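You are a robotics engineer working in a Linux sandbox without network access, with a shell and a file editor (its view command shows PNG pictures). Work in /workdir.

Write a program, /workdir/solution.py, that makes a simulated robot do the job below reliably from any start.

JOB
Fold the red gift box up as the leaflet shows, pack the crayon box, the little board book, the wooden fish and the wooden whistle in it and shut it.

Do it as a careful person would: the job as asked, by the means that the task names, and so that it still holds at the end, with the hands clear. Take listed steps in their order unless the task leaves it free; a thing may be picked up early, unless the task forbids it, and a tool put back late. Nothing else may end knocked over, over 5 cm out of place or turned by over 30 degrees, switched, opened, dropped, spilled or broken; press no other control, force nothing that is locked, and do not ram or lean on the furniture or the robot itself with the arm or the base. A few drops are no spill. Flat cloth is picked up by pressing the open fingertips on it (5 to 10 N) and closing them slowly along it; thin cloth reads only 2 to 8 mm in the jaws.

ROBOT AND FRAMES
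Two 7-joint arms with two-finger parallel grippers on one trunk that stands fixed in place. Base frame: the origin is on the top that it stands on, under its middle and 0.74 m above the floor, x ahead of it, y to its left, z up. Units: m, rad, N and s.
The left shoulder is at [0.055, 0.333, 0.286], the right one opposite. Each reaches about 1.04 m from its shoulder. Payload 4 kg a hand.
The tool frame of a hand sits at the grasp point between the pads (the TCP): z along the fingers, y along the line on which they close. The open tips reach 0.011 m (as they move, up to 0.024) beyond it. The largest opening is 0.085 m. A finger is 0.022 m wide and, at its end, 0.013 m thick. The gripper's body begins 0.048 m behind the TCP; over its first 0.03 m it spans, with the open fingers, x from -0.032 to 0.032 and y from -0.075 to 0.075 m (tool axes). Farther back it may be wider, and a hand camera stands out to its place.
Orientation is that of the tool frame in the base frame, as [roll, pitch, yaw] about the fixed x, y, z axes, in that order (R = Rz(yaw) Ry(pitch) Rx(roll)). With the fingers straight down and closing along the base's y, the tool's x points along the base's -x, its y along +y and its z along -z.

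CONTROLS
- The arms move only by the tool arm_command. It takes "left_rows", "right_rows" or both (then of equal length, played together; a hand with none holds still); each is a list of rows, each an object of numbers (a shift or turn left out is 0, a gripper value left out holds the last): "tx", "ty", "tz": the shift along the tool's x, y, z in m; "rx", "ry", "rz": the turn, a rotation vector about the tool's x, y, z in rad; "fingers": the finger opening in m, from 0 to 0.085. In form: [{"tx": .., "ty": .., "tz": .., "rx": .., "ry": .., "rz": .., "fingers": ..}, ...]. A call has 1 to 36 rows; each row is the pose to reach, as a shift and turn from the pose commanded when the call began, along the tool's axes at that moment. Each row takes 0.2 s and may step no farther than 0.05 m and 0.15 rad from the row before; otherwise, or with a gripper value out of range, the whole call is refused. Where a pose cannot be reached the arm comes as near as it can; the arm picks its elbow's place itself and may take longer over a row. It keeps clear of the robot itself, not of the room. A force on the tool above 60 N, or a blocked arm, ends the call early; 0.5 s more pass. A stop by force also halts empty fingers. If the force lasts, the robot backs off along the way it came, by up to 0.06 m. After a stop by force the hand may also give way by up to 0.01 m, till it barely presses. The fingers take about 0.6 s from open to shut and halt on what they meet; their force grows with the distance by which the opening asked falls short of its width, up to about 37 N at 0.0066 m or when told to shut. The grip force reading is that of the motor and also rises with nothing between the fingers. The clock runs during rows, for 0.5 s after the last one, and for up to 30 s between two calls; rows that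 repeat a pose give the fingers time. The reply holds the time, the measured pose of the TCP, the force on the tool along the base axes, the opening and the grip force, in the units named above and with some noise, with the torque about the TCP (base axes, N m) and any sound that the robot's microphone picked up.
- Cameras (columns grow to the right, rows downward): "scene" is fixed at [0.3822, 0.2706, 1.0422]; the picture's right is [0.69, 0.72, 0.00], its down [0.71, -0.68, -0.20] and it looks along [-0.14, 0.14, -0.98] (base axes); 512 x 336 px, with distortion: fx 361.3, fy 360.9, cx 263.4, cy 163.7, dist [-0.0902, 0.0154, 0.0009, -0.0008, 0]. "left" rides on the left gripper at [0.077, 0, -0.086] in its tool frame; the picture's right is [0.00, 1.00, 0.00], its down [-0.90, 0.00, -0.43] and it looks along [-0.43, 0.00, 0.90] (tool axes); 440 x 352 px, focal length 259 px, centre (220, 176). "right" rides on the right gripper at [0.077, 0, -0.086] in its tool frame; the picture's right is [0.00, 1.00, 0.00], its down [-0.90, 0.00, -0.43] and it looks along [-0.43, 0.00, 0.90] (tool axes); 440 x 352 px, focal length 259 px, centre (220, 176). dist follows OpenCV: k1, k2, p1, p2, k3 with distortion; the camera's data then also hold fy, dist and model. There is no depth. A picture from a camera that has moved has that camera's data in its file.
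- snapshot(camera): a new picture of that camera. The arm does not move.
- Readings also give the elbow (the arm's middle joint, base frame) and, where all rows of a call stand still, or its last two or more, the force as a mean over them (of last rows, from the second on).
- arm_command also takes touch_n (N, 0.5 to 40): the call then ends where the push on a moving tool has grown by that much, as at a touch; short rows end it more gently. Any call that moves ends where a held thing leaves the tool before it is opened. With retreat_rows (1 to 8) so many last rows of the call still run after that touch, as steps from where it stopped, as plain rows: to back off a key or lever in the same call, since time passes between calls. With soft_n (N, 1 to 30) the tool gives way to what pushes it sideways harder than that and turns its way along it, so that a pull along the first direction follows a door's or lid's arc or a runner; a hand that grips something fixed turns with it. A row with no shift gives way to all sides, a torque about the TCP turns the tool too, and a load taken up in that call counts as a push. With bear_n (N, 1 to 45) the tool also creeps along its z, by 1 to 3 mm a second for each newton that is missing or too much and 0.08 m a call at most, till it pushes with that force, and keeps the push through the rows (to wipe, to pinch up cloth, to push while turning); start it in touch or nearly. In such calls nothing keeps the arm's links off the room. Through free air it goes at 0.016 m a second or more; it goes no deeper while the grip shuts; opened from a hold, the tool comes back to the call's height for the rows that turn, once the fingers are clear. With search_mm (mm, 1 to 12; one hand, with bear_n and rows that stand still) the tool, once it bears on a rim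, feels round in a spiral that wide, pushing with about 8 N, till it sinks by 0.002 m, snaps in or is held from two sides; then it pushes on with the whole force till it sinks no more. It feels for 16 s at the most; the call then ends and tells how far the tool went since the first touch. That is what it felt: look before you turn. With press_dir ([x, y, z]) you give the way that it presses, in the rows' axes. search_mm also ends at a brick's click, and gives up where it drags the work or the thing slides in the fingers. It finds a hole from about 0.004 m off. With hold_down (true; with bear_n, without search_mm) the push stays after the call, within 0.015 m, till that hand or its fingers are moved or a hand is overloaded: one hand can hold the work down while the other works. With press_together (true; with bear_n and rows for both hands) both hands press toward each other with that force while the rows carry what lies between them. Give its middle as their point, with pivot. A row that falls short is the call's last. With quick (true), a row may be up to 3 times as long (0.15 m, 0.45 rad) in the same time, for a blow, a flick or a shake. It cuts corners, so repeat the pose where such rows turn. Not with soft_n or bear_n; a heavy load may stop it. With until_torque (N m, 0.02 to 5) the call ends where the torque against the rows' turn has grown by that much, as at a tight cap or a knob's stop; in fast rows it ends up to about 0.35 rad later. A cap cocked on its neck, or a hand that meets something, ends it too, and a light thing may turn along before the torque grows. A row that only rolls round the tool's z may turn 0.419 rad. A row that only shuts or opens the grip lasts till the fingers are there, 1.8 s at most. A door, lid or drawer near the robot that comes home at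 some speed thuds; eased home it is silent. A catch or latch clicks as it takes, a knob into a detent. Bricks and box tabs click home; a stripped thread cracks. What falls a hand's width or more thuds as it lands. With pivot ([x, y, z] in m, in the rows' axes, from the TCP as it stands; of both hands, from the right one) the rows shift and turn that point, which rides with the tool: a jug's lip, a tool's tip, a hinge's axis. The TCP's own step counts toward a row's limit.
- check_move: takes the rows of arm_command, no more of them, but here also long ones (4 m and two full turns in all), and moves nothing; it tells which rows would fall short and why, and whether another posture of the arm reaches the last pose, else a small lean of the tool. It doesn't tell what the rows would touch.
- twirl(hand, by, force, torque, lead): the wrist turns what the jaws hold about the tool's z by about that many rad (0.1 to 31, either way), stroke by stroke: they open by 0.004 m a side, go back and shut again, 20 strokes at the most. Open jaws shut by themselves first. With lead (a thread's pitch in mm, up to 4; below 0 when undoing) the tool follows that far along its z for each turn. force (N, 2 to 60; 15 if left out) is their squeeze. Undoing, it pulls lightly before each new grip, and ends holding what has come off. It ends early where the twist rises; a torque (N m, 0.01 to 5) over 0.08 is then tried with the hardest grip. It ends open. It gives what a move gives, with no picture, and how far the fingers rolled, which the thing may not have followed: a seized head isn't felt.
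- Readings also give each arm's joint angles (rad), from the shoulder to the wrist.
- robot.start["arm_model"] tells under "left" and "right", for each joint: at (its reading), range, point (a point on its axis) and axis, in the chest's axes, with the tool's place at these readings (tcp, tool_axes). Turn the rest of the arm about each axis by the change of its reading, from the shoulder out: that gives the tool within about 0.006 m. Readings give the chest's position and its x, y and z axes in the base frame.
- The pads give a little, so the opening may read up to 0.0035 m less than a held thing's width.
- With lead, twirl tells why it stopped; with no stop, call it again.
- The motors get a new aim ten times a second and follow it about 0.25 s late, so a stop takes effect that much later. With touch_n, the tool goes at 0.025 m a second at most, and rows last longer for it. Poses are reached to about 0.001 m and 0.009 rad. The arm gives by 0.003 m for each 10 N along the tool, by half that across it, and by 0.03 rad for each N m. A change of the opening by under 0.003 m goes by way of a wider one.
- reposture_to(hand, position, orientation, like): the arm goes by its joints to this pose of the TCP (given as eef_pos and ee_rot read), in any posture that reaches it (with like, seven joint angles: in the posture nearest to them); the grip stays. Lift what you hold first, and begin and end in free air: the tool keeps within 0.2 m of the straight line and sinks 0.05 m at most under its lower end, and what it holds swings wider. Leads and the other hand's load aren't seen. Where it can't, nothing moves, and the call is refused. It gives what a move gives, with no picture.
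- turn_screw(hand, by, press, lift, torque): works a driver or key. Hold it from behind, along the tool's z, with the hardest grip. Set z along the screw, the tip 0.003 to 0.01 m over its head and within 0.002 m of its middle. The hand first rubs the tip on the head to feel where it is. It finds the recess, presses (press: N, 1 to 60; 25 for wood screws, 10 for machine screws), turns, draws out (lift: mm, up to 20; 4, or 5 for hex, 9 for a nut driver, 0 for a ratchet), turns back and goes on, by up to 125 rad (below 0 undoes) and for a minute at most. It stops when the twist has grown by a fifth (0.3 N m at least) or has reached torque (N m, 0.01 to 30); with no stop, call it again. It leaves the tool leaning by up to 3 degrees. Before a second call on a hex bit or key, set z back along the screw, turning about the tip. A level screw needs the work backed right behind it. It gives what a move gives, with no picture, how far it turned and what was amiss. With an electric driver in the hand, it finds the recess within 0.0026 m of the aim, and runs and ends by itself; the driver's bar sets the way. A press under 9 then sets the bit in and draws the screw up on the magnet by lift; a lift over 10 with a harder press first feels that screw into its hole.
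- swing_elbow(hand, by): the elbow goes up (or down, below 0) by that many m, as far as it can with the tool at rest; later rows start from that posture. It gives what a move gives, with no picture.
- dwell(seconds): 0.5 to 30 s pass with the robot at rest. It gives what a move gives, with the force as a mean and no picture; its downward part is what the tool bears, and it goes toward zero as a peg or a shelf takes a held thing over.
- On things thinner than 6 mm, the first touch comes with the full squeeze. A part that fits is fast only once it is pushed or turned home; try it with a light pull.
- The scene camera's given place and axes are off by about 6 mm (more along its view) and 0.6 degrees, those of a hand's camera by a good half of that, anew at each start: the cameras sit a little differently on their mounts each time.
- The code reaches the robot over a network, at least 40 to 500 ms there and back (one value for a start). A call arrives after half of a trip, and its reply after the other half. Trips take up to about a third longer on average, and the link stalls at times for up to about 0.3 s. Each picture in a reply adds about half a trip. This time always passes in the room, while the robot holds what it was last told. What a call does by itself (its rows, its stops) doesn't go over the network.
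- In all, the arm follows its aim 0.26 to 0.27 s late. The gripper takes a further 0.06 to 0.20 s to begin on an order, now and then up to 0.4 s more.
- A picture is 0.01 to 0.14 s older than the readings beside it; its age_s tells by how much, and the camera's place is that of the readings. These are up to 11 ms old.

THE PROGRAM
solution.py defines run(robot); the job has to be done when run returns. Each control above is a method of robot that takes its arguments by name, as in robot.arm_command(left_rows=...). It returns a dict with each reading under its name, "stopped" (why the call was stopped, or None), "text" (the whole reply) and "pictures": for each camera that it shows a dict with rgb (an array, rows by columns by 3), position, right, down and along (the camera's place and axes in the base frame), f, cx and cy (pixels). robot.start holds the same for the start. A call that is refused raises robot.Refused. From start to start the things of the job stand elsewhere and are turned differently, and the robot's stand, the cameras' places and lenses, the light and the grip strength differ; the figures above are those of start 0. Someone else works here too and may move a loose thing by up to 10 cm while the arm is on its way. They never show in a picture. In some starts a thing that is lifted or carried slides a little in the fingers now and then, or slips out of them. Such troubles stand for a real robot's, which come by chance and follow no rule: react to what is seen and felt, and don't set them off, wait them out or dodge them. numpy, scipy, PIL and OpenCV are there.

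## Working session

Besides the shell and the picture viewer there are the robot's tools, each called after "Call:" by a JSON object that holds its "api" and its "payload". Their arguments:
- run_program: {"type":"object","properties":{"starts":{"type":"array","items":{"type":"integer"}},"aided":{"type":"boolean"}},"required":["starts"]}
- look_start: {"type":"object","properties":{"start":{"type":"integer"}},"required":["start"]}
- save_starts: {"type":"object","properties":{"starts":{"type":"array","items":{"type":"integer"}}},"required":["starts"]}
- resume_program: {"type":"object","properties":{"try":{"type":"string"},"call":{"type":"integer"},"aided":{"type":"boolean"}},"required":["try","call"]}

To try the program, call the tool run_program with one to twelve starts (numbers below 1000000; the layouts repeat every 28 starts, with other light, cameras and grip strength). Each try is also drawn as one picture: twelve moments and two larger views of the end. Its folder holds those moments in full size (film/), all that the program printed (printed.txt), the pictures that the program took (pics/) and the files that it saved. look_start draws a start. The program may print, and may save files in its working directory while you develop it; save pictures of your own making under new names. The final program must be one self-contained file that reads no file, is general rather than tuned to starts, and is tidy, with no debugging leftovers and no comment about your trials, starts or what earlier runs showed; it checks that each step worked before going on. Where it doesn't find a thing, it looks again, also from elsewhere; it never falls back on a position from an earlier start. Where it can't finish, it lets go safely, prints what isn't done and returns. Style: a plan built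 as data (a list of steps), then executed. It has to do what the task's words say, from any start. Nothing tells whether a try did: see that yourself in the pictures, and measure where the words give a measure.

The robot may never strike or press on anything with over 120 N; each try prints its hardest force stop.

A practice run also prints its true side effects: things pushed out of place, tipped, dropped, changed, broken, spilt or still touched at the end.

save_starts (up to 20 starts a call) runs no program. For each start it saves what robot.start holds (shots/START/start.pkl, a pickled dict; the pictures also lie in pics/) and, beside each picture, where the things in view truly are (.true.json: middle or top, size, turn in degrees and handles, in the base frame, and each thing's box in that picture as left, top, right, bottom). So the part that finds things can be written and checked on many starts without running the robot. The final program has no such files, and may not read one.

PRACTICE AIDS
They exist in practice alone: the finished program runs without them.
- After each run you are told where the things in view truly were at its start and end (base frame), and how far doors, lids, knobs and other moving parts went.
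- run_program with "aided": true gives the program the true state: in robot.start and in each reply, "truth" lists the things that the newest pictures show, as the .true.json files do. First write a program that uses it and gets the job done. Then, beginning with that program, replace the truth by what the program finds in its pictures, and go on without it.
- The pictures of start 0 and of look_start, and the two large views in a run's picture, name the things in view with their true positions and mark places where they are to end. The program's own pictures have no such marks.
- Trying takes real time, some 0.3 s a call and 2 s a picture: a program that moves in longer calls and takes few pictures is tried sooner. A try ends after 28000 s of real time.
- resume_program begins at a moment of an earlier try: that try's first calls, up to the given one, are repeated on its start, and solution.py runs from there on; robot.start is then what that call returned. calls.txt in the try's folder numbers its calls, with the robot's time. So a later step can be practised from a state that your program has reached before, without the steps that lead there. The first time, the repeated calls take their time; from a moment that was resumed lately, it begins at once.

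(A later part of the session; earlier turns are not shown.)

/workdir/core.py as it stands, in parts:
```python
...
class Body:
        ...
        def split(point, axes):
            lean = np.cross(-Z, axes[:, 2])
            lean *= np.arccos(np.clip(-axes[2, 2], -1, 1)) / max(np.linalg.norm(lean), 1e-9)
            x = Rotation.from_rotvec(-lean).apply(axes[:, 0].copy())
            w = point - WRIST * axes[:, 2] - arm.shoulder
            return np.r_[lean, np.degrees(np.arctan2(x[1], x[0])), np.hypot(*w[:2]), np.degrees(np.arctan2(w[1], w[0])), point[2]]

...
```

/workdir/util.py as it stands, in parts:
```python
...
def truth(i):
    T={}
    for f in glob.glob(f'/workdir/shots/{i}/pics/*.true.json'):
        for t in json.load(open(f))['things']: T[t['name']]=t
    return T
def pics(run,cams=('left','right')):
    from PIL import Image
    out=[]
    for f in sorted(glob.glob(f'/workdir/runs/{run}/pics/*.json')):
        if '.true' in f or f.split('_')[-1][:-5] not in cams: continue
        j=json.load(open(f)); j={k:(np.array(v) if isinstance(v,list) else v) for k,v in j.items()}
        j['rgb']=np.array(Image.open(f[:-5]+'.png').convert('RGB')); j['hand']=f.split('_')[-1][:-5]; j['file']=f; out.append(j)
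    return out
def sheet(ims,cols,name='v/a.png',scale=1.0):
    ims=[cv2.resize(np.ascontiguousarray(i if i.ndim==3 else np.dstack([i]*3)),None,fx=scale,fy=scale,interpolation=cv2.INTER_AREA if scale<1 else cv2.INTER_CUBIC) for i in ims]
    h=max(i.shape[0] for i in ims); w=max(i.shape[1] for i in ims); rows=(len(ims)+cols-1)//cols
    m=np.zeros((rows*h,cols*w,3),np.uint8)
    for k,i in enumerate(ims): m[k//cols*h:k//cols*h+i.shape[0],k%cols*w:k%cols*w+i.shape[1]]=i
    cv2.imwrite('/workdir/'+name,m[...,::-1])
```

```bash
cd /workdir && cat parts/5_sight.py && sed -n 1,166p parts/1_geometry.py
```

```text
# ------------------------------------------------------------------------------------------------ seeing
LENS_DOUBT = vec(0.004, 0.004, 0.005, 0.008, 0.008, 0.008, 0.02)  # a hand camera's shift, turn (rad) and scale


def disk(radius):
    return cv2.getStructuringElement(cv2.MORPH_ELLIPSE, (2 * radius + 1, 2 * radius + 1))


def morph(mask, operation, radius):
    return cv2.morphologyEx(mask.astype(np.uint8), operation, disk(radius)) > 0


class Picture:
    """A hand camera's picture, its pixels sorted by what they show."""

    def __init__(self, data, lens, robot_balls, robot_radii):
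        self.lens, self.position, self.f = lens, vec(*data["position"]), data["f"]
        self.axes, self.centre = np.array([data["right"], data["down"], data["along"]]).T, vec(data["cx"], data["cy"])
        rgb = cv2.GaussianBlur(np.float32(data["rgb"]), (0, 0), 0.7) + 4
        tint = rgb / rgb.mean(-1, keepdims=True)
        pale = (np.ptp(tint, axis=-1) < 0.3) & (rgb.mean(-1) > 70)
        if pale.mean() > 0.03:
            rgb /= np.median(tint[pale], 0).astype(np.float32)
        self.hue, self.saturation, value = np.moveaxis(cv2.cvtColor(rgb, cv2.COLOR_RGB2HSV), -1, 0)
        self.seen = ~self.robot_mask((value < 62) & (self.saturation < 0.35), robot_balls, robot_radii)
        self.floor = self.coloured((14, 45))
        self.plain = (self.saturation < 0.2) & (cv2.morphologyEx(np.log(value), cv2.MORPH_GRADIENT, disk(1)) < 0.13)
        self.red = (rgb[..., 0] - 2 * rgb[..., 1] + rgb[..., 2]) / rgb.sum(-1) > 0.17
        self.gay = morph(morph((self.saturation > 0.22) & ~self.red, cv2.MORPH_OPEN, 1), cv2.MORPH_CLOSE, 4)
        gaps, _ = ndimage.label(~self.red)
        self.card = self.red | (np.bincount(gaps.ravel()) < 500)[gaps]
        beyond = ndimage.distance_transform_edt(~self.card) - ndimage.distance_transform_edt(self.card)
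        self.beyond = cv2.GaussianBlur(beyond - 0.5 * np.sign(beyond), (0, 0), 0.8)

    def robot_mask(self, dark, balls, radii):
        dark[:int(self.centre[1])] = False
        mask = morph(morph(dark, cv2.MORPH_OPEN, 2), cv2.MORPH_DILATE, 9).astype(np.uint8)
        ring = np.array([heading(angle) for angle in range(0, 360, 30)])
        for ball, radius in zip(balls, radii):
            sight = unit(ball - self.position)
            if (ball - self.position) @ self.axes[:, 2] > 1.5 * radius:
                side = unit(np.cross(sight, self.axes[:, 1]))
                outline = self.pixels(ball + 1.15 * radius * ring @ np.array([side, np.cross(sight, side), sight]))
                cv2.fillConvexPoly(mask, np.int32(outline), 1)
        return mask > 0

    def coloured(self, hues):
        return (self.hue > hues[0]) & (self.hue < hues[1]) & (self.saturation > 0.27)

    def pixels(self, points):
        local = ((points - self.position) @ self.axes - self.lens[:3]) @ matrix(self.lens[3:6])
        return self.centre + self.f * (1 + self.lens[6]) * local[..., :2] / np.maximum(local[..., 2:], 1e-3)

    def at(self, image, pixels):
        """A mask's values at pixels, and False outside the picture."""
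        column, row = np.moveaxis(np.round(pixels).astype(int), -1, 0)
        inside = (column >= 2) & (column < image.shape[1] - 2) & (row >= 2) & (row < image.shape[0] - 2)
        return image[row * inside, column * inside] & inside

    def faces(self, place, angles):
        """Each panel's turn and shift in the base frame, for the one of its two faces that this picture shows."""
        faces = {}
        for name, (R, p) in folded(angles).items():
            R, p = place.R @ R, place.point(p)
            faces[name] = R, p + THICK * R[:, 2] * ((self.position - p) @ R[:, 2] > 0)
        return faces

    def silhouette(self, faces):
        mask = np.zeros(self.card.shape, np.uint8)
        for name, (R, p) in faces.items():
            cv2.fillPoly(mask, [np.int32(np.clip(self.pixels(CARD[name].outline @ R.T + p), -4000, 4000) * 16)], 1, shift=4)
        return mask > 0

    def contour(self, place, angles):
        """For each panel, the points of its rim that lie on the card's silhouette and in plain view."""
        faces = self.faces(place, angles)
        outside = ~morph(self.silhouette(faces), cv2.MORPH_CLOSE, 2) & self.seen
        chosen = {}
        for name, (R, p) in faces.items():
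            points, normals = RIMS[name]
            pixels = self.pixels(points @ R.T + p)
            outward = unit(self.pixels((points + 0.001 * normals) @ R.T + p) - pixels)
            chosen[name] = points[self.at(self.seen, pixels - 3 * outward) & self.at(outside, pixels + 2.5 * outward)]
        return chosen

    def errors(self, place, angles, contour):
        """How many pixels the contour's points lie beyond the red that the picture shows."""
        points = np.concatenate([contour[name] @ R.T + p for name, (R, p) in self.faces(place, angles).items()])
        return ndimage.map_coordinates(self.beyond, self.pixels(points).T[::-1], order=1, mode="nearest")


def share(pictures, points, masks):
    """At each point, the share of the pictures with it in view in which it lies on the mask; and their number."""
    hits, views = np.zeros(points.shape[:-1]), np.zeros(points.shape[:-1])
    for picture, mask in zip(pictures, masks):
        pixels = picture.pixels(points)
        hits += picture.at(mask & picture.seen, pixels)
        views += picture.at(picture.seen, pixels)
    return hits / np.maximum(views, 1), views


def search_card(pictures, near, radius, angles):
    """The place within a radius of a point at which the card covers the most red and the least else."""
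    steps = np.arange(-radius, radius + 0.001, 0.02)
    places = np.array([(near[0] + x, near[1] + y, yaw) for x in steps for y in steps for yaw in range(0, 360, 10)])
    red, views = share(pictures, at_places(places, card_points(angles, rims=False)[::2]), [p.card for p in pictures])
    return Place(*places[np.argmax(((red - 0.4) * (views > 0)).sum(1))])


def fit_card(pictures, place, angles, doubts, lenses=(), place_doubt=0.05):
    """Bring the card's silhouette onto the pictures by its place, the angles in doubt and any lenses given.

    Gives the place, the angles and the share of the silhouette that then lies on an edge of the red.
    """
    first = np.r_[place.numbers, [angles.get(name, 0.0) for name in doubts], np.ravel(lenses)]
    doubt = np.r_[place_doubt, place_doubt, 400 * place_doubt, list(doubts.values()), np.tile(LENS_DOUBT, len(lenses))]

    def unpack(offsets):
        numbers = first + offsets * doubt
        for lens, values in zip(lenses, numbers[3 + len(doubts):].reshape(-1, 7)):
            lens[:] = values
        return Place(*numbers[:3]), {**angles, **dict(zip(doubts, numbers[3:]))}

    def errors(offsets):
        state = unpack(offsets)
        return np.concatenate([picture.errors(*state, contour) for picture, contour in zip(pictures, contours)])

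    offsets = np.zeros(len(first))
    for scale in (14, 10, 7, 5, 3.5, 2.5, 2, 1.5, 1.2, 1, 1):
        state = unpack(offsets)
        contours = [picture.contour(*state) for picture in pictures]
        error = errors(offsets)
        slope = np.array([(errors(offsets + step) - error) / 0.01 for step in 0.01 * np.eye(len(first))]).T
        weight = 0.25 / scale / (1 + (error / (1.5 * scale)) ** 2) ** 2
        offsets -= np.linalg.solve(slope.T * weight @ slope + np.eye(len(first)), slope.T * weight @ error + offsets)
    error = errors(offsets)
    return *unpack(offsets), (np.abs(error) < 2.5).sum() / max(len(error), 25)


def mismatch(pictures, place, angles):
    """How many pixels are red and not the card's, or the card's and not red."""
    return sum(morph((picture.silhouette(picture.faces(place, angles)) != picture.card) & picture.seen, cv2.MORPH_OPEN, 1).sum()
               for picture in pictures)


def grid(low, high, cell, z=0.0):
    """The points (rows along x, columns along y, 3) of a level grid."""
    xs, ys = (np.arange(low[k], high[k], cell) for k in (0, 1))
    return np.stack(np.broadcast_arrays(xs[:, None], ys[None], z), -1)


def stamp(outline, yaw, cell, half):
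    """A flat outline, turned, as a mask of 2 * half + 1 cells each way."""
    mask = np.zeros((2 * half + 1, 2 * half + 1), np.uint8)
    corners = (outline @ turn(Z, yaw).T)[:, 1::-1] / cell + half
    return cv2.fillPoly(mask, [np.int32(np.round(corners * 16))], 1, shift=4) > 0


def search_toy(pictures, masks, colours, name, points, handicap, turn_step):
    """The place on a grid at which a toy's outline best fills the masks and the masks of its colour; and how well.

    The grid lies under the toy. A point of it is filled where the masks cover it both there and at the toy's top.
    """
    cell, top = points[1, 0, 0] - points[0, 0, 0], points + (TOY_HEIGHT - 0.001) * Z
    colour = np.float32(share(pictures, top, colours)[0])
    filled = np.float32(np.minimum(share(pictures, top, masks)[0], share(pictures, points + 0.001 * Z, masks)[0]))
    best = -np.inf, None
    for yaw in range(0, 360, turn_step):
        inside = stamp(TOYS[name].outline, yaw, cell, int(0.06 / cell))
        ring = morph(inside, cv2.MORPH_DILATE, max(2, round(0.005 / cell))) & ~inside
        kernel = np.float32(inside / inside.sum() - ring / ring.sum())
        own, solid = (cv2.filter2D(image, -1, kernel, borderType=cv2.BORDER_CONSTANT) for image in (colour, filled))
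        score = np.minimum(0.25 * own + 0.75 * solid, 3 * own) - handicap
        if score.max() > best[0]:
            best = score.max(), Place(*points.reshape(-1, 3)[np.argmax(score), :2], yaw)
    return best[::-1]


"""Fold the red gift box, pack the four toys in it and shut it.

The box is described in its own frame: u to its right, v toward its lid, z up from the table.
Lengths are in metres and angles in degrees unless a name or a comment says otherwise.
"""
from collections import namedtuple

import cv2
import numpy as np
from scipy import ndimage
from scipy.sparse import csr_matrix
from scipy.sparse.csgraph import dijkstra
from scipy.spatial import cKDTree
from scipy.spatial.transform import Rotation

# ------------------------------------------------------------------------------------------------ geometry
X, Y, Z = np.eye(3)
HANDS = ("left", "right")
OPEN = 0.085
Pose = namedtuple("Pose", "p R opening")


class Failed(Exception):
    """Something could not be done."""


def vec(*numbers):
    return np.array(numbers, float)


def norm(v):
    return np.sqrt(np.einsum("...i,...i", v, v))


def unit(v):
    return v / np.maximum(norm(v), 1e-12)[..., None]


def cos(degrees):
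    return np.cos(np.radians(degrees))


def sin(degrees):
    return np.sin(np.radians(degrees))


def wrap(degrees):
    return (degrees + 180.0) % 360.0 - 180.0


def heading(degrees):
    return vec(cos(degrees), sin(degrees), 0)


def matrix(vectors):
    """The rotations of rotation vectors (..., 3) in rad."""
    vectors = np.array(vectors, float)
    return Rotation.from_rotvec(vectors.reshape(-1, 3)).as_matrix().reshape(*vectors.shape, 3)


def rotvec(R):
    return Rotation.from_matrix(R).as_rotvec()


def turn(axis, degrees):
    return matrix(np.radians(degrees)[..., None] * axis)


def other(hand):
    return HANDS[1 - HANDS.index(hand)]


def tool(camera_side, toward=X, lean=0.0):
    """Tool axes: the fingers down, the camera on the given side, the wrist then leaned toward a direction."""
    return turn(unit(np.cross(Z, toward)), lean) @ np.stack([camera_side, np.cross(-Z, camera_side), -Z], 1)


def reach(opening):
    """How far the fingertips stand out beyond the TCP."""
    return np.sqrt(0.057 ** 2 - (opening / 2 - 0.0058) ** 2) - 0.0328


def tips(point, R, opening=0.0, edge=0):
    """The pose with the middle of the fingertips, or their edge on the tool's +x or -x side, at a point."""
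    return Pose(point - R @ vec(0.011 * edge, 0, reach(opening)), R, opening)


def finger_ends(pose, back=0.0):
    """The corners (4, 3) of the fingers' backs at their tips, or so far behind them."""
    return pose.p + np.array([(x, y * (pose.opening / 2 + 0.006), reach(pose.opening) - back) for x in (-0.011, 0.011) for y in (-1, 1)]) @ pose.R.T


def shifted(pose, by):
    return pose._replace(p=pose.p + by)


def raised(pose, by=0.08):
    return shifted(pose, by * Z)


def drawn_back(pose, by):
    return shifted(pose, -by * pose.R[:, 2])


def opened(pose, opening):
    return pose._replace(opening=opening)


def spun(way):
    """The same way with the camera on the other side."""
    return [pose._replace(R=pose.R * vec(-1, -1, 1)) for pose in way]


def arrays(way):
    return np.array([pose.p for pose in way]), np.array([pose.R for pose in way])


def densify(way, step=0.045, angle=0.135):
    """The poses along a way after its first, no farther apart than a step and an angle (rad)."""
    poses = []
    for a, b in zip(way, way[1:]):
        twist = rotvec(a.R.T @ b.R)
        count = max(1, int(np.ceil(max(norm(b.p - a.p) / step, norm(twist) / angle))))
        poses += [Pose(a.p + (b.p - a.p) * t, a.R @ matrix(twist * t), b.opening) for t in np.arange(1, count + 1) / count]
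    return poses


def thinned(way, step, angle):
    """A way without the poses that lie within a step and an angle (rad) of the one before."""
    kept = way[:1]
    for pose in way[1:-1]:
        if norm(pose.p - kept[-1].p) > step or norm(rotvec(kept[-1].R.T @ pose.R)) > angle:
            kept.append(pose)
    return kept + way[1:][-1:]


class Place:
    """A frame on the table: a thing's middle and its turn."""

    def __init__(self, x, y, yaw):
        self.numbers = vec(x, y, wrap(yaw))
        self.p, self.R = vec(x, y, 0), turn(Z, yaw)

    def point(self, local):
        return local @ self.R.T + self.p

    def local(self, point):
        return (point - self.p) @ self.R

    def pose(self, pose):
        return Pose(self.point(pose.p), self.R @ pose.R, pose.opening)

    def way(self, poses):
        return [self.pose(pose) for pose in poses]


def at_places(places, points):
    """Points (n, 3) of a thing's frame in the base frame, for each of its places (m, 3)."""
    return points @ np.swapaxes(turn(Z, places[:, 2]), 1, 2) + (places * vec(1, 1, 0))[:, None]


def way_at_places(places, way):
    P, R = arrays(way)
    return at_places(places, P), turn(Z, places[:, 2])[:, None] @ R
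```

```bash
cd /workdir && ls runs | tail -8; grep -n -E "STEP 8" -A40 runs/062_start24/log.txt | grep -v "fit q" | cut -c1-190 | head -40; sed -n '/^\[32[0-9]\]/,/^\[334\]/p' runs/062_start24/trace.txt | head -20
```

```text
061_start20
061_start6
062_start0
062_start14
062_start24
062_start26
062_start5
062_start6
117:[311] STEP 8 pack the board book
118-[311]   destination 0.20 left 4 -> [  0.2368  -0.0599 157.7427] (6s)
119-[314]   check_box q=0.96 d=[1.4 2.2] 0.9 err(u,v,yaw) -0.8 -0.1 -0.3 
120-[317]   nip left 0.0026 
122-[326]   look [  0.235  -0.061 157.763] err(u,v,yaw) -0.0 1.1 -0.2 |  | T  
123-[326]   bring_box [  0.2346  -0.0611 157.7629] right cost 0.21 lying 0.00 (8s)
124-[328]   spot_toy board book [ 0.0875  0.0997 60.    ] err 0.9 1.1 yaw 1 scores [0.81 0.79] 
125-[330] PRINT Could not pack the board book: the fingers met something on their way down
127-[336]   look [  0.235  -0.062 157.778] err(u,v,yaw) -0.4 1.6 -0.2 |  | T  
128-[345]   toy_in_box board book [ -0.0488   0.019  -88.778 ] score 0.50 true [ 0.1445 -0.0613  0.009 ] (6s)
129-[345] END 8 True cpu 15 pics 63 t 1011
130-[345] STEP 9 pack the wooden fish
131-[345]   bring_box [  0.2347  -0.0617 157.778 ] right cost 0.02 lying 0.00 
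132-[348]   spot_toy wooden fish [  0.2725   0.3077 108.    ] err -5.9 0.3 yaw -2 scores [0.79 0.75] 
133-[351]   holds True 0.0359 
134-[354]   check_box q=0.85 d=[ 0.3 -0.6] 0.2 err(u,v,yaw) -0.4 1.6 -0.2 
135-[354]   holds True 0.0359 
137-[361]   look [  0.232  -0.06  157.557] err(u,v,yaw) -0.3 0.8 -0.4 |  | T  
138-[364]   toy_in_box wooden fish [ 0.0554  0.0283 94.4427] score 0.75 true [0.0555 0.0202 0.012 ] 
139-[364] END 9 True cpu 5 pics 68 t 1064
140-[364] STEP 10 pack the wooden whistle
141-[364]   drawing 0.32 right lean 40 by [0.15 0.   0.  ] 
142-[367]   spot_toy wooden whistle [0.0045 0.1797 9.    ] err -9.5 0.8 yaw 0 scores [0.65 0.74] 
143-[374]   spot_toy wooden whistle [ 0.0327  0.179  12.    ] err -0.7 0.1 yaw 1 scores [0.6  0.76] 
144-[374]   drawing 0.24 right lean 40 by [0.12 0.   0.  ] 
145-[377]   spot_toy wooden whistle [ 0.0417  0.179  12.    ] err -9.5 2.0 yaw 1 scores [0.63 0.73] 
146-[384]   spot_toy wooden whistle [ 0.1049  0.1785 15.    ] err 0.2 0.5 yaw 2 scores [0.63 0.79] 
147-[384]   drawing 0.12 right lean 40 by [0.06 0.   0.  ] 
148-[387]   spot_toy wooden whistle [ 0.1089  0.1785 12.    ] err -3.7 1.3 yaw -1 scores [0.61 0.74] 
149-[394]   spot_toy wooden whistle [ 0.1377  0.1816 12.    ] err -1.0 -1.4 yaw -1 scores [0.66 0.77] 
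150-[394]   destination 0.07 right 4 -> [  0.2569   0.0152 157.5573] (5s)
151-[397]   check_box q=1.00 d=[-1.   2.3] 0.5 err(u,v,yaw) -0.3 0.8 -0.4 
152-[400]   nip right 0.0028 
154-[410]   look [  0.259   0.018 157.342] err(u,v,yaw) 0.7 -3.5 0.3 |  | T  
155-[410]   bring_box [  0.2587   0.0185 157.3416] right cost 0.07 lying 0.01 (8s)
156-[414]   spot_toy wooden whistle [ 0.1377  0.1796 15.    ] err -0.6 0.6 yaw 2 scores [0.68 0.86] 
157-[417]   holds True 0.0201 
[320] l -35 -58 35 o33.6 F(0 0 0) Fo(1 0 0)   -1.7 -0.8 -0.3
[321] l -35 -58 144 o33.6 F(1 1 0) Fo(-1 0 0)   -1.7 -0.8 -0.3
[322] l -5 -336 316 o33.6 F(0 1 1) Fo(1 0 0)   -1.7 -0.8 -0.3
[323] r -69 -8 300 o51.9 F(1 0 1) Fo(1 0 0)   -1.7 -0.8 -0.3
[325] r 54 -44 300 o51.9 F(0 0 0) Fo(0 0 0)   -1.7 -0.8 -0.3
[327] r 200 -122 113 o78.2 F(0 0 0) Fo(1 0 0)   -0.0 1.1 -0.2
[329] r 196 -103 46 o78.2 F(0 1 0) Fo(0 0 0)   -0.0 1.1 -0.2
[330] r 196 -94 17 o78.2 F(0 0 0) Fo(1 0 0)   -0.0 1.1 -0.2 STOP
[331] r 196 -95 20 o84.7 F(0 0 -1) Fo(1 0 0)   -0.0 1.1 -0.2
[332] r 192 -120 117 o84.7 F(0 0 0) Fo(-1 0 0)   -0.0 1.1 -0.2
[333] r -71 -9 309 o84.7 F(1 0 -1) Fo(0 0 0)   -0.0 1.1 -0.2
[335] r 57 -43 308 o84.7 F(1 0 -1) Fo(-1 0 0)   -0.0 1.1 -0.2
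[337] r -195 120 330 o84.7 F(0 0 0) Fo(1 0 0)   -0.4 1.6 -0.2
[338] l 10 -70 297 o33.6 F(-1 0 0) Fo(0 -1 0)   -0.4 1.6 -0.2
[340] l -10 -337 317 o33.6 F(1 0 0) Fo(0 1 -1)   -0.4 1.6 -0.2
[341] r -19 9 316 o84.7 F(0 1 0) Fo(0 0 0)   -0.4 1.6 -0.2
[343] r -195 121 329 o84.7 F(-1 -1 0) Fo(0 0 0)   -0.4 1.6 -0.2
[344] l 17 7 306 o33.6 F(1 0 0) Fo(0 0 0)   -0.4 1.6 -0.2
[346] l -78 -456 315 o33.6 F(-1 -1 0) Fo(-1 1 0)   -0.4 1.6 -0.2
[347] r 88 -334 112 o60.0 F(0 -1 0) Fo(1 0 0)   -0.4 1.6 -0.2
```

```bash
cd /workdir && cat util.py; ls runs/062_start24 runs/062_start24/film | head -60; grep -n -E "^(32[7-9]|33[01])\b" runs/062_start24/calls.txt | cut -c1-300
```

```text
import numpy as np, cv2, pickle, json, glob
def project(cam, P):
    P=np.asarray(P,float)
    d=P-np.asarray(cam['position'])
    z=d@np.asarray(cam['along']); zz=np.where(z>1e-4,z,np.nan)
    x=d@np.asarray(cam['right'])/zz; y=d@np.asarray(cam['down'])/zz
    if 'dist' in cam:
        k1,k2,p1,p2,k3=cam['dist']
        r2=x*x+y*y; r2=np.where(r2<1.6,r2,np.nan)
        s=1+k1*r2+k2*r2*r2+k3*r2**3
        x,y=x*s+2*p1*x*y+p2*(r2+2*x*x), y*s+p1*(r2+2*y*y)+2*p2*x*y
    return np.stack([cam['f']*x+cam['cx'], cam.get('fy',cam['f'])*y+cam['cy']],-1)
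def topdown(cam,x0,x1,y0,y1,res,z=0.0):
    xs=np.arange(x1,x0,-res); ys=np.arange(y1,y0,-res)
    X,Y=np.meshgrid(xs,ys,indexing='ij')
    uv=np.nan_to_num(project(cam,np.stack([X,Y,np.full_like(X,z)],-1)),nan=-10).astype(np.float32)
    return cv2.remap(np.ascontiguousarray(cam['rgb']),uv[...,0],uv[...,1],cv2.INTER_CUBIC)
def load(i): return pickle.load(open(f'/workdir/shots/{i}/start.pkl','rb'))
def truth(i):
    T={}
    for f in glob.glob(f'/workdir/shots/{i}/pics/*.true.json'):
        for t in json.load(open(f))['things']: T[t['name']]=t
    return T
def pics(run,cams=('left','right')):
    from PIL import Image
    out=[]
    for f in sorted(glob.glob(f'/workdir/runs/{run}/pics/*.json')):
        if '.true' in f or f.split('_')[-1][:-5] not in cams: continue
        j=json.load(open(f)); j={k:(np.array(v) if isinstance(v,list) else v) for k,v in j.items()}
        j['rgb']=np.array(Image.open(f[:-5]+'.png').convert('RGB')); j['hand']=f.split('_')[-1][:-5]; j['file']=f; out.append(j)
    return out
def sheet(ims,cols,name='v/a.png',scale=1.0):
    ims=[cv2.resize(np.ascontiguousarray(i if i.ndim==3 else np.dstack([i]*3)),None,fx=scale,fy=scale,interpolation=cv2.INTER_AREA if scale<1 else cv2.INTER_CUBIC) for i in ims]
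    h=max(i.shape[0] for i in ims); w=max(i.shape[1] for i in ims); rows=(len(ims)+cols-1)//cols
    m=np.zeros((rows*h,cols*w,3),np.uint8)
    for k,i in enumerate(ims): m[k//cols*h:k//cols*h+i.shape[0],k%cols*w:k%cols*w+i.shape[1]]=i
    cv2.imwrite('/workdir/'+name,m[...,::-1])
runs/062_start24:
calls.txt
film
film.png
log.txt
overview.gz
pics
printed.txt
solution.py
state_0.pkl
state_1.pkl
state_10.pkl
state_11.pkl
state_12.pkl
state_13.pkl
state_14.pkl
state_2.pkl
state_3.pkl
state_4.pkl
state_5.pkl
state_6.pkl
state_7.pkl
state_8.pkl
state_9.pkl
trace.txt

runs/062_start24/film:
00_0s.png
01_55s.png
02_105s.png
03_161s.png
04_262s.png
05_404s.png
06_524s.png
07_742s.png
08_1022s.png
09_1275s.png
10_1495s.png
11_1743s.png
327:327 961.5 s arm_command
328:328 961.6 s snapshot
329:329 963.9 s arm_command
330:330 966.3 s arm_command
331:331 967.4 s arm_command
```

```bash
cd /workdir && grep -E "STEP 9" -A200 runs/062_start0/log.txt | grep -v "fit q" | cut -c1-170 | head -75
```

```text
[372] STEP 9 pack the wooden fish
[372]   destination 0.00 right 4 -> [  0.3085  -0.0141 110.4072] (7s)
[376]   check_box q=0.86 d=[-0.   3.1] 0.3 err(u,v,yaw) 0.4 0.4 0.4 
[379]   nip right 0.0028 
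[387]   look [  0.308  -0.015 110.75 ] err(u,v,yaw) 0.7 0.8 -0.2 |  | T  
[387]   bring_box [  0.308   -0.0146 110.7502] left cost 0.00 lying 0.00 (9s)
[389]   spot_toy wooden fish [ 0.3644  0.795  15.    ] err -4.8 -0.8 yaw -2 scores [0.8  0.73] 
[392]   holds True 0.0362 
[395]    STOP stopped in row 15 (left hand): the held thing left the tool; the commanded pose is now the measured one
[395]    SOUND heard: thud
[395]   holds False 0.0001 
[395] PRINT Could not pack the wooden fish: the left hand was stopped: stopped in row 15 (left hand): the held thing left the tool; the commanded pose is now the measured
[401]   look [  0.308  -0.015 110.649] err(u,v,yaw) 0.7 1.0 -0.4 |  | T  
[412]   toy_in_box wooden fish None score 0.36 true [ 0.6062 -0.3044  0.009 ] (9s)
[415]   spot_toy wooden fish [ 0.3796  0.664  48.    ] err -5.4 -0.0 yaw 1 scores [0.8  0.85] 
[415]   bring_box [  0.3078  -0.0148 110.6491] left cost 0.00 lying 0.00 
[418]   spot_toy wooden fish [ 0.3776  0.663  48.    ] err -3.3 -0.8 yaw 1 scores [0.77 0.68] 
[421]   holds True 0.0361 
[424]   check_box q=0.89 d=[ 1.7 -0.5] -0.2 err(u,v,yaw) 0.7 1.0 -0.4 
[424]   holds True 0.0361 
[434]   look [  0.306  -0.011 110.702] err(u,v,yaw) 0.6 1.5 -0.3 |  | T  
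[437]   toy_in_box wooden fish [  0.056    0.0066 -95.7022] score 0.82 true [0.0563 0.0127 0.012 ] 
[437] END 9 True cpu 29 pics 77 t 1265
[437] STEP 10 pack the wooden whistle
[437]   destination 0.48  (8s)
[437]   bring_box [  0.3063  -0.011  110.7022] left cost 0.48 lying 0.00 (8s)
[440]   spot_toy wooden whistle [ 0.1374  0.644  81.    ] err -0.7 -1.7 yaw 1 scores [0.67 0.86] 
[443]   holds True 0.0201 
[448]   check_box q=0.96 d=[-0.  -0.2] -0.1 err(u,v,yaw) 0.6 1.5 -0.3 
[448]   holds True 0.0201 
[459]   look [  0.309  -0.01  109.865] err(u,v,yaw) 0.4 0.6 -0.1 |  | T  
[464]   toy_in_box wooden whistle [ 0.0271 -0.0427  1.1345] score 0.79 true [ 0.0289 -0.0435  0.013 ] 
[464]   destination 0.06 right 2 -> [  0.3093   0.0151 119.8655] (6s)
[468]   check_box q=0.95 d=[0.7 2.8] 0.5 err(u,v,yaw) 0.4 0.6 -0.1 
[471]   nip right 0.0027 
[482]   look [  0.308   0.017 119.863] err(u,v,yaw) -0.3 1.0 -0.1 |  | T  
[482]   bring_box [  0.3083   0.0172 119.8628] left cost 0.06 lying 0.00 (8s)
[484]   check_box q=0.96 d=[ 1.4 -0.1] 0.1 err(u,v,yaw) -0.3 1.0 -0.1 
[497]    STOP stopped in row 3 (right hand): the held thing left the tool; the commanded pose is now the measured one
[504]   look [  0.308   0.017 119.671] err(u,v,yaw) 0.5 0.9 -0.3 |  | T  
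[507]   toy_in_box wooden whistle [ 0.0264 -0.0426  0.3292] score 0.80 true [ 0.0287 -0.0443  0.013 ] 
[507]   bring_box [  0.308    0.017  119.6708] left cost 0.08 lying 0.00 
[511]   check_box q=0.97 d=[1.6 0.2] 0.3 err(u,v,yaw) 0.5 0.9 -0.3 
[523]    STOP stopped in row 3 (right hand): the held thing left the tool; the commanded pose is now the measured one
[529]   look [  0.308   0.017 119.594] err(u,v,yaw) -0.4 1.3 -0.4 |  | T  
[533]   toy_in_box wooden whistle [ 0.0273 -0.0431  0.4057] score 0.76 true [ 0.0287 -0.0443  0.013 ] 
[533]   bring_box [  0.308    0.017  119.5943] left cost 0.05 lying 0.00 
[537]   check_box q=0.98 d=[1.5 0.2] 0.3 err(u,v,yaw) -0.4 1.3 -0.4 
[548]    STOP stopped in row 3 (right hand): the held thing left the tool; the commanded pose is now the measured one
[549] PRINT Could not pack the wooden whistle: the wooden whistle lies in the way of the lid's flaps
[557]   look [  0.308   0.017 119.326] err(u,v,yaw) 0.5 1.4 0.3 |  | T  
[561]   toy_in_box wooden whistle [ 0.0265 -0.0447  0.6737] score 0.72 true [ 0.0299 -0.0451  0.013 ] 
[561]   bring_box [  0.3075   0.0167 119.3263] left cost 0.05 lying 0.00 
[566]   check_box q=0.97 d=[ 1.1 -0.4] 0.3 err(u,v,yaw) 0.5 1.4 0.3 
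[578]    STOP stopped in row 3 (right hand): the held thing left the tool; the commanded pose is now the measured one
[585]   look [  0.308   0.017 119.187] err(u,v,yaw) 0.1 1.1 0.2 |  | T  
[588]   toy_in_box wooden whistle [ 0.028  -0.0443  0.8127] score 0.65 true [ 0.0294 -0.046   0.013 ] 
[588]   bring_box [  0.308    0.0165 119.1873] left cost 0.03 lying 0.00 
[591]   check_box q=0.95 d=[ 1.1 -0. ] 0.2 err(u,v,yaw) 0.1 1.1 0.2 
[608]   look [  0.308   0.016 119.104] err(u,v,yaw) -0.0 1.1 0.1 |  | T  
[611]   toy_in_box wooden whistle [ 0.0275 -0.0451  0.8963] score 0.58 true [ 0.0289 -0.0469  0.013 ] 
[611]   bring_box [  0.308    0.0165 119.1037] left cost 0.03 lying 0.00 
[614]   check_box q=0.96 d=[1.2 0. ] 0.2 err(u,v,yaw) -0.0 1.1 0.1 
[626] PRINT Could not pack the wooden whistle: the wooden whistle lies in the way of the lid's flaps
[634]   look [  0.308   0.016 118.804] err(u,v,yaw) 0.4 1.4 -0.2 |  | T  
[638]   toy_in_box wooden whistle [ 0.0287 -0.0454  1.196 ] score 0.60 true [ 0.0289 -0.0469  0.013 ] 
[638]   bring_box [  0.3076   0.0157 118.804 ] left cost 0.01 lying 0.00 
[641]   check_box q=0.96 d=[ 1.3 -0.2] 0.3 err(u,v,yaw) 0.4 1.4 -0.2 
[663]   look [  0.318   0.005 118.756] err(u,v,yaw) 0.1 1.2 -0.2 | lt=82 li=98 | T lwt=89 liw=91 
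[666]   toy_in_box wooden whistle [ 0.0282 -0.0463  1.2445] score 0.54 true [ 0.0298 -0.0474  0.013 ] 
[666]   bring_box [  0.3179   0.0055 118.7555] left cost 0.01 lying 0.00 
[670]   check_box q=0.98 d=[ 1.1 -0.4] 0.2 err(u,v,yaw) 0.1 1.2 -0.2 
[682]    STOP stopped in row 3 (right hand): the held thing left the tool; the commanded pose is now the measured one
[690]   look [  0.318   0.006 118.705] err(u,v,yaw) 0.4 0.8 -0.3 | lt=82 li=98 | T  
[694]   toy_in_box wooden whistle [ 0.0291 -0.0467 -1.7045] score 0.52 true [ 0.0306 -0.0479  0.013 ] 
```

```bash
cd /workdir && awk -F'[][]' '($2>=440 && $2<=454)||($2>=484&&$2<=499)' runs/062_start0/trace.txt; grep -E "toy_in_box" runs/06[12]_*/log.txt | grep -v start0 | cut -c1-170; tail -30 runs/062_start0/printed.txt | cut -c1-200
```

```text
[441] l 673 -71 42 o44.6 F(0 0 1) Fo(0 0 0)   0.6 1.5 -0.3
[442] l 671 -76 13 o44.6 F(1 1 0) Fo(0 0 0)   0.6 1.5 -0.3
[443] l 671 -76 11 o20.1 F(0 0 0) Fo(-1 0 0)   0.6 1.5 -0.3
[444] l 673 -71 109 o20.1 F(0 0 0) Fo(0 0 0)   0.6 1.5 -0.3
[446] l 25 -34 107 o20.1 F(0 0 -1) Fo(0 0 0)   0.6 1.5 -0.3
[447] l 28 -30 104 o20.1 F(0 0 -1) Fo(0 0 0)   0.6 1.5 -0.3
[449] l 28 -31 31 o20.1 F(1 1 0) Fo(0 1 0)   0.6 1.5 -0.3 STOP
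[450] l 28 -30 31 o26.1 F(0 0 0) Fo(-1 0 0)   0.4 3.8 0.7
[451] l 27 -29 102 o26.1 F(0 -1 0) Fo(0 0 1)   0.4 3.8 0.7
[452] l 220 -151 318 o26.1 F(0 0 0) Fo(1 -1 0)   0.4 3.8 0.7
[453] r -122 13 279 o34.0 F(1 0 0) Fo(0 0 -1)   0.4 3.8 0.7
[485] r -81 -20 71 o60.0 F(0 0 0) Fo(0 0 0)   -0.3 1.0 -0.1
[486] r -86 -21 67 o60.3 F(1 1 4) Fo(0 0 0)   -0.3 1.0 -0.1
[487] r -85 -21 67 o61.2 F(0 3 15) Fo(1 1 0)   -0.3 1.0 -0.1
[488] l 29 -31 108 o0.2 F(-1 0 0) Fo(0 2 16)   -0.3 1.0 -0.1
[489] l 28 -32 113 o0.2 F(1 0 1) Fo(-1 2 14)   -0.3 1.0 -0.1
[490] l 28 -31 51 o0.2 F(-1 -1 1) Fo(0 3 15)   -0.3 1.0 -0.1
[491] l 27 -32 48 o0.2 F(0 -1 0) Fo(0 2 15)   -0.3 1.0 -0.1
[492] l 26 -34 27 o0.2 F(1 0 1) Fo(0 2 15)   -0.3 1.0 -0.1 STOP
[493] l 25 -23 26 o0.2 F(2 -1 2) Fo(0 2 15)   -0.3 1.0 -0.1
[494] l 24 -45 101 o0.2 F(0 0 0) Fo(-1 2 16)   -0.3 1.0 -0.1
[495] l 171 -162 321 o0.2 F(0 0 1) Fo(-1 1 15)   0.2 1.9 -0.1
[496] l 168 -168 314 o0.2 F(-1 0 0) Fo(-1 2 14)   0.2 1.9 -0.1
[497] r -86 -24 101 o59.9 F(0 -2 3) Fo(0 0 0)   0.6 0.5 -0.1 STOP
[498] r -86 -22 185 o59.9 F(1 0 0) Fo(0 0 0)   0.6 0.5 -0.1
[499] l 235 -219 316 o0.2 F(0 -1 0) Fo(0 0 0)   0.6 0.5 -0.1
runs/062_start14/log.txt:[368]   toy_in_box crayon box [ -0.0507   0.0056 -89.2136] score 0.69 true [-0.0506  0.0064  0.012 ] 
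runs/062_start14/log.txt:[390]   toy_in_box board book [   0.0036    0.0177 -179.1809] score 0.60 true [0.0058 0.0206 0.012 ] 
runs/062_start14/log.txt:[421]   toy_in_box wooden fish [  0.0554   0.013  -89.2318] score 0.60 true [0.0561 0.0212 0.012 ] 
runs/062_start14/log.txt:[499]   toy_in_box wooden whistle None score 0.25 true [ 0.0853 -0.2875  0.009 ] (9s)
runs/062_start14/log.txt:[580]   toy_in_box wooden whistle None score 0.25 true [ 0.0853 -0.2875  0.009 ] (9s)
runs/062_start14/log.txt:[655]   toy_in_box wooden whistle None score 0.25 true [ 0.0853 -0.2875  0.009 ] (9s)
runs/062_start24/log.txt:[311]   toy_in_box crayon box [ -0.0524   0.0079 -90.7427] score 0.62 true [-0.0502  0.0063  0.012 ] 
runs/062_start24/log.txt:[345]   toy_in_box board book [ -0.0488   0.019  -88.778 ] score 0.50 true [ 0.1445 -0.0613  0.009 ] (6s)
runs/062_start24/log.txt:[364]   toy_in_box wooden fish [ 0.0554  0.0283 94.4427] score 0.75 true [0.0555 0.0202 0.012 ] 
runs/062_start24/log.txt:[431]   toy_in_box wooden whistle [ 0.0262 -0.0321  2.8727] score 0.80 true [ 0.0259 -0.0312  0.012 ] 
runs/062_start5/log.txt:[351]   toy_in_box crayon box [ -0.0518   0.0067 -87.964 ] score 0.63 true [-0.0513  0.0059  0.012 ] 
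runs/062_start5/log.txt:[372]   toy_in_box board book [  0.0042   0.0172 -90.9101] score 0.71 true [0.0028 0.0176 0.012 ] 
runs/062_start5/log.txt:[409]   toy_in_box wooden fish [  0.0563   0.014  -87.99  ] score 0.85 true [0.0563 0.0199 0.012 ] 
runs/062_start5/log.txt:[431]   toy_in_box wooden whistle [ 0.0266 -0.0297  2.3719] score 0.76 true [ 0.0255 -0.0293  0.012 ] 
Could not pack the wooden fish: the left hand was stopped: stopped in row 15 (left hand): the held thing left the tool; the commanded pose is now the measured one
Could not pack the wooden whistle: the wooden whistle lies in the way of the lid's flaps
Could not pack the wooden whistle: the wooden whistle lies in the way of the lid's flaps
Could not pack the wooden whistle: the wooden whistle lies in the way of the lid's flaps
Could not pack the wooden whistle: the wooden whistle lies in the way of the lid's flaps
FAILED at 10 pack the wooden whistle
```

```bash
cd /workdir && python -c "
from util import *
P=pics('062_start0'); print(len(P)); 
for k,p in enumerate(P[74:92]): print(k+74,p['file'].split('/')[-1],end='; ')
sheet([p['rgb'] for p in P[76:84]],4)
"
```

```text
135
74 466_left.json; 75 473_left.json; 76 481_right.json; 77 483_right.json; 78 486_left.json; 79 489_left.json; 80 498_left.json; 81 504_right.json; 82 509_right.json; 83 514_left.json; 84 518_right.json; 85 531_right.json; 86 533_right.json; 87 535_right.json; 88 553_right.json; 89 555_right.json; 90 558_left.json; 91 562_right.json; 
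```

```bash
cd /workdir && python -c "
from util import *
P=pics('062_start0')
sheet([P[k]['rgb'] for k in (72,73,74,77,78,79)],3)
print([P[k]['file'].split('/')[-1] for k in (72,73,74,77,78,79)])
"
```

```text
['460_left.json', '463_left.json', '466_left.json', '483_right.json', '486_left.json', '489_left.json']
```

View /workdir/v/a.png

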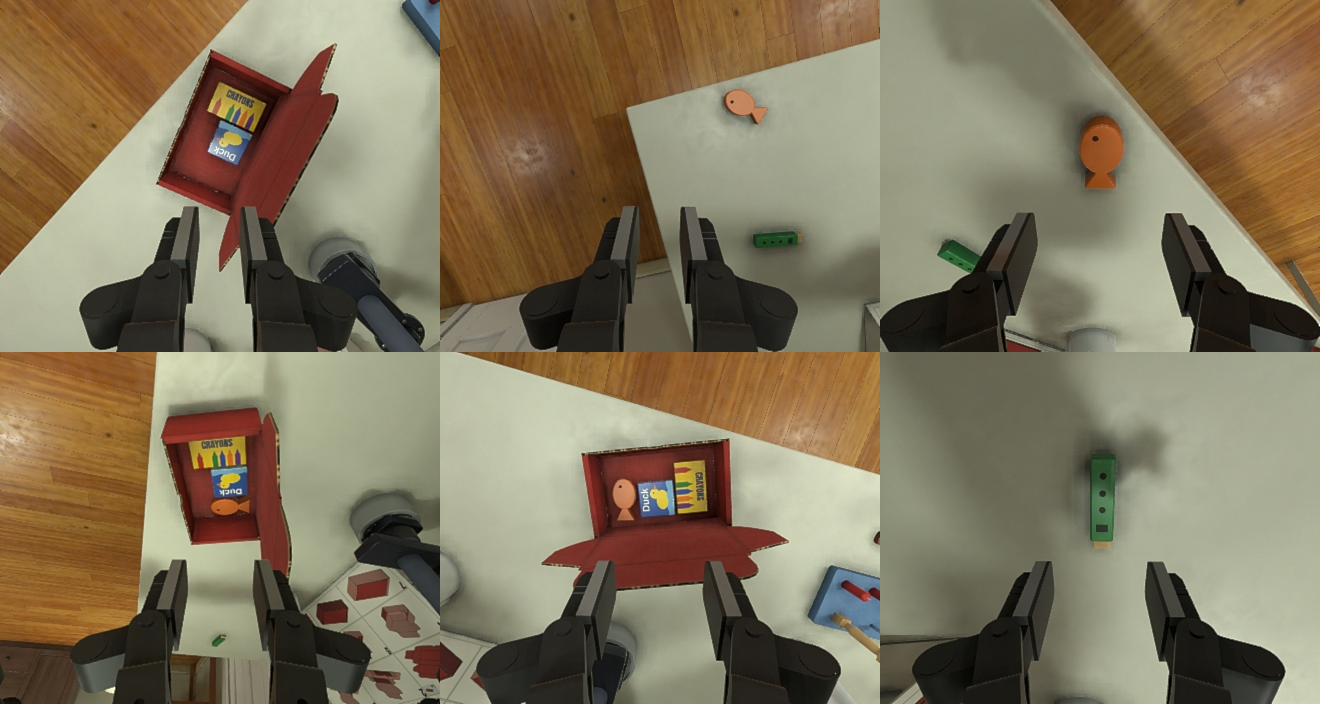

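```bash
cd /workdir && python -c "
from util import *
P=pics('062_start0')
sheet([P[k]['rgb'][20:260,60:380] for k in (83,84,88,90)],2,scale=1.6)
"; python - <<'E'
import sys; sys.path.insert(0,'/workdir')
from util import *
T=truth(0)
for n,t in T.items():
    if 'gift box ' not in n: print(n,t.get('centre'),t.get('size'),t.get('yaw'))
E
```

```text
red gift box [0.251, 0.256, 0.002] [0.196, 0.118, 0.003] 70.0
crayon box [0.234, 0.566, 0.009] [0.078, 0.046, 0.017] -124.0
little board book [0.336, 0.578, 0.009] [0.054, 0.054, 0.017] 30.0
wooden fish [0.36, 0.793, 0.009] [0.066, 0.036, 0.017] 17.0
wooden whistle [0.139, 0.643, 0.009] [0.082, 0.02, 0.017] -100.0
```

View /workdir/v/a.png

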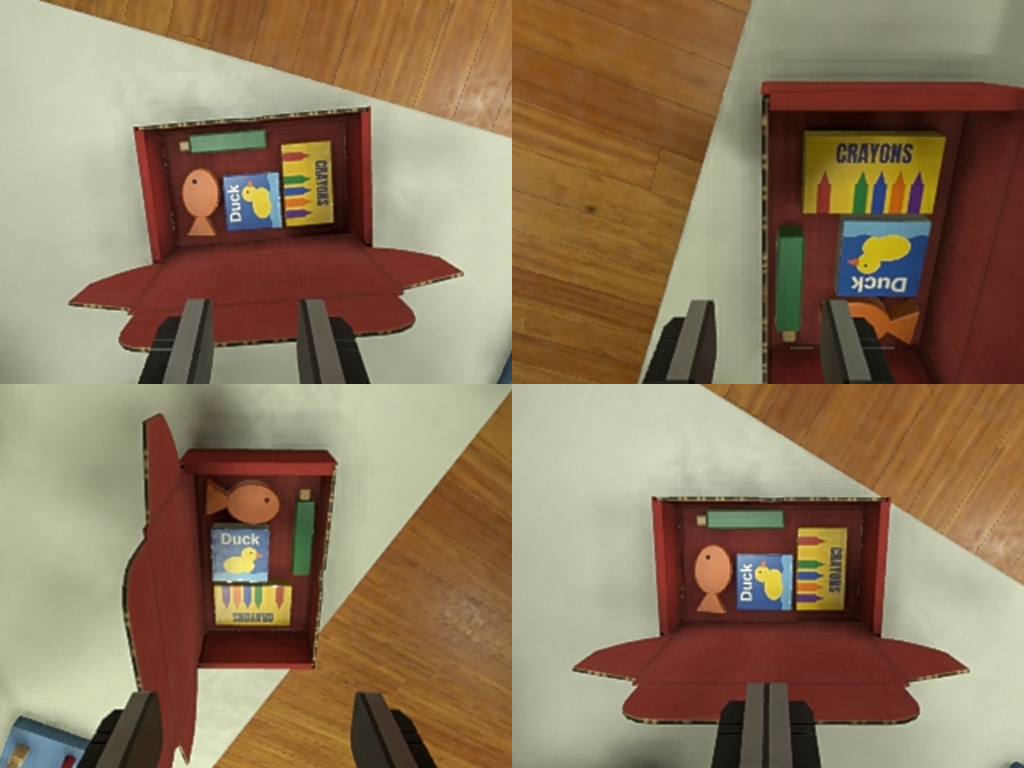

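```bash
cd /workdir && python -c "
from util import *
from PIL import Image
P=pics('062_start24')
import re
k=[i for i,p in enumerate(P) if abs(p['position'][2])<0.25]
print([(i,P[i]['file'].split('/')[-1],P[i]['position'].round(3).tolist()) for i in k][-14:])
"; grep -E "STEP 10" -A400 runs/062_start14/log.txt | grep -v "fit q" | cut -c1-150 | head -24; python - <<'E'
import sys; sys.path.insert(0,'/workdir')
from util import *
for s in (14,24):
  T=truth(s)
  for n,t in T.items():
    if 'gift box ' not in n: print(n,t.get('centre'),t.get('yaw'),end='; ')
  print()
E
```

```text
[(48, '294_left.json', [0.109, -0.071, 0.227]), (51, '337_right.json', [0.161, 0.212, 0.19]), (52, '343_right.json', [0.335, -0.042, 0.189]), (59, '372_right.json', [0.147, 0.214, 0.19]), (65, '394_right.json', [0.312, 0.184, 0.193]), (66, '400_right.json', [0.212, 0.032, 0.19]), (70, '414_right.json', [0.166, 0.128, 0.12]), (72, '424_right.json', [0.196, 0.125, 0.119]), (74, '435_right.json', [0.227, 0.055, 0.12]), (79, '463_right.json', [0.214, 0.197, 0.218]), (80, '470_right.json', [0.174, 0.085, 0.213]), (87, '501_right.json', [0.207, 0.062, 0.237]), (93, '548_left.json', [0.16, -0.046, 0.238]), (99, '595_right.json', [0.102, 0.103, 0.237])]
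[421] STEP 10 pack the wooden whistle
[421]   drawing 0.24 right lean 52 by [ 0.0689 -0.0579  0.    ] 
[425]   spot_toy wooden whistle none scores [0.42 0.46] 
[430]   spot_toy wooden whistle [  0.1625   0.345  108.    ] err -2.1 0.1 yaw -1 scores [0.68 0.87] 
[430]   drawing 0.24 left lean 52 by [ 0.0689 -0.0579  0.    ] 
[435]   spot_toy wooden whistle none scores [0.25 0.26] 
[439]   spot_toy wooden whistle [  0.1633   0.3441 108.    ] err -1.0 0.6 yaw -1 scores [0.68 0.87] 
[439]   drawing 0.24 left lean 52 by [ 0.0689 -0.0579  0.    ] 
[442]   spot_toy wooden whistle none scores [0.27 0.25] 
[445]   spot_toy wooden whistle [  0.1624   0.3451 108.    ] err -2.2 0.1 yaw -1 scores [0.68 0.86] 
[445]   drawing 0.24 left lean 52 by [ 0.0689 -0.0579  0.    ] 
[448]   spot_toy wooden whistle none scores [0.26 0.27] 
[452]   spot_toy wooden whistle [  0.1628   0.3452 108.    ] err -2.2 0.5 yaw -1 scores [0.68 0.86] 
[452]   drawing 0.24 left lean 52 by [ 0.0689 -0.0579  0.    ] 
[456]   spot_toy wooden whistle none scores [0.25 0.26] 
[460]   spot_toy wooden whistle [  0.1634   0.3437 108.    ] err -0.5 0.6 yaw -1 scores [0.66 0.86] 
[460]   drawing 0.24 right lean 52 by [ 0.0689 -0.0579  0.    ] 
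[464]   spot_toy wooden whistle none scores [0.42 0.46] 
[468]   spot_toy wooden whistle [  0.1625   0.3449 108.    ] err -2.0 0.1 yaw -1 scores [0.67 0.87] 
[468]   drawing 0.24 left lean 52 by [ 0.0689 -0.0579  0.    ] 
[472]   spot_toy wooden whistle none scores [0.26 0.27] 
[476]   spot_toy wooden whistle [  0.1636   0.3435 108.    ] err -0.3 0.7 yaw -1 scores [0.65 0.86] 
[476]   drawing 0.24 right lean 52 by [ 0.0689 -0.0579  0.    ] 
[480]   spot_toy wooden whistle none scores [0.41 0.46] 
red gift box [0.156, -0.137, 0.002] -117.0; crayon box [0.015, 0.178, 0.009] -2.0; little board book [0.301, 0.404, 0.009] -129.0; wooden fish [0.144, 0.236, 0.009] 68.0; wooden whistle [0.163, 0.343, 0.009] -71.0; 
red gift box [0.237, -0.106, 0.002] 101.0; crayon box [0.267, 0.136, 0.009] -35.0; little board book [0.087, 0.101, 0.009] -121.0; wooden fish [0.274, 0.302, 0.009] 110.0; wooden whistle [-0.005, 0.179, 0.009] -171.0; 
```

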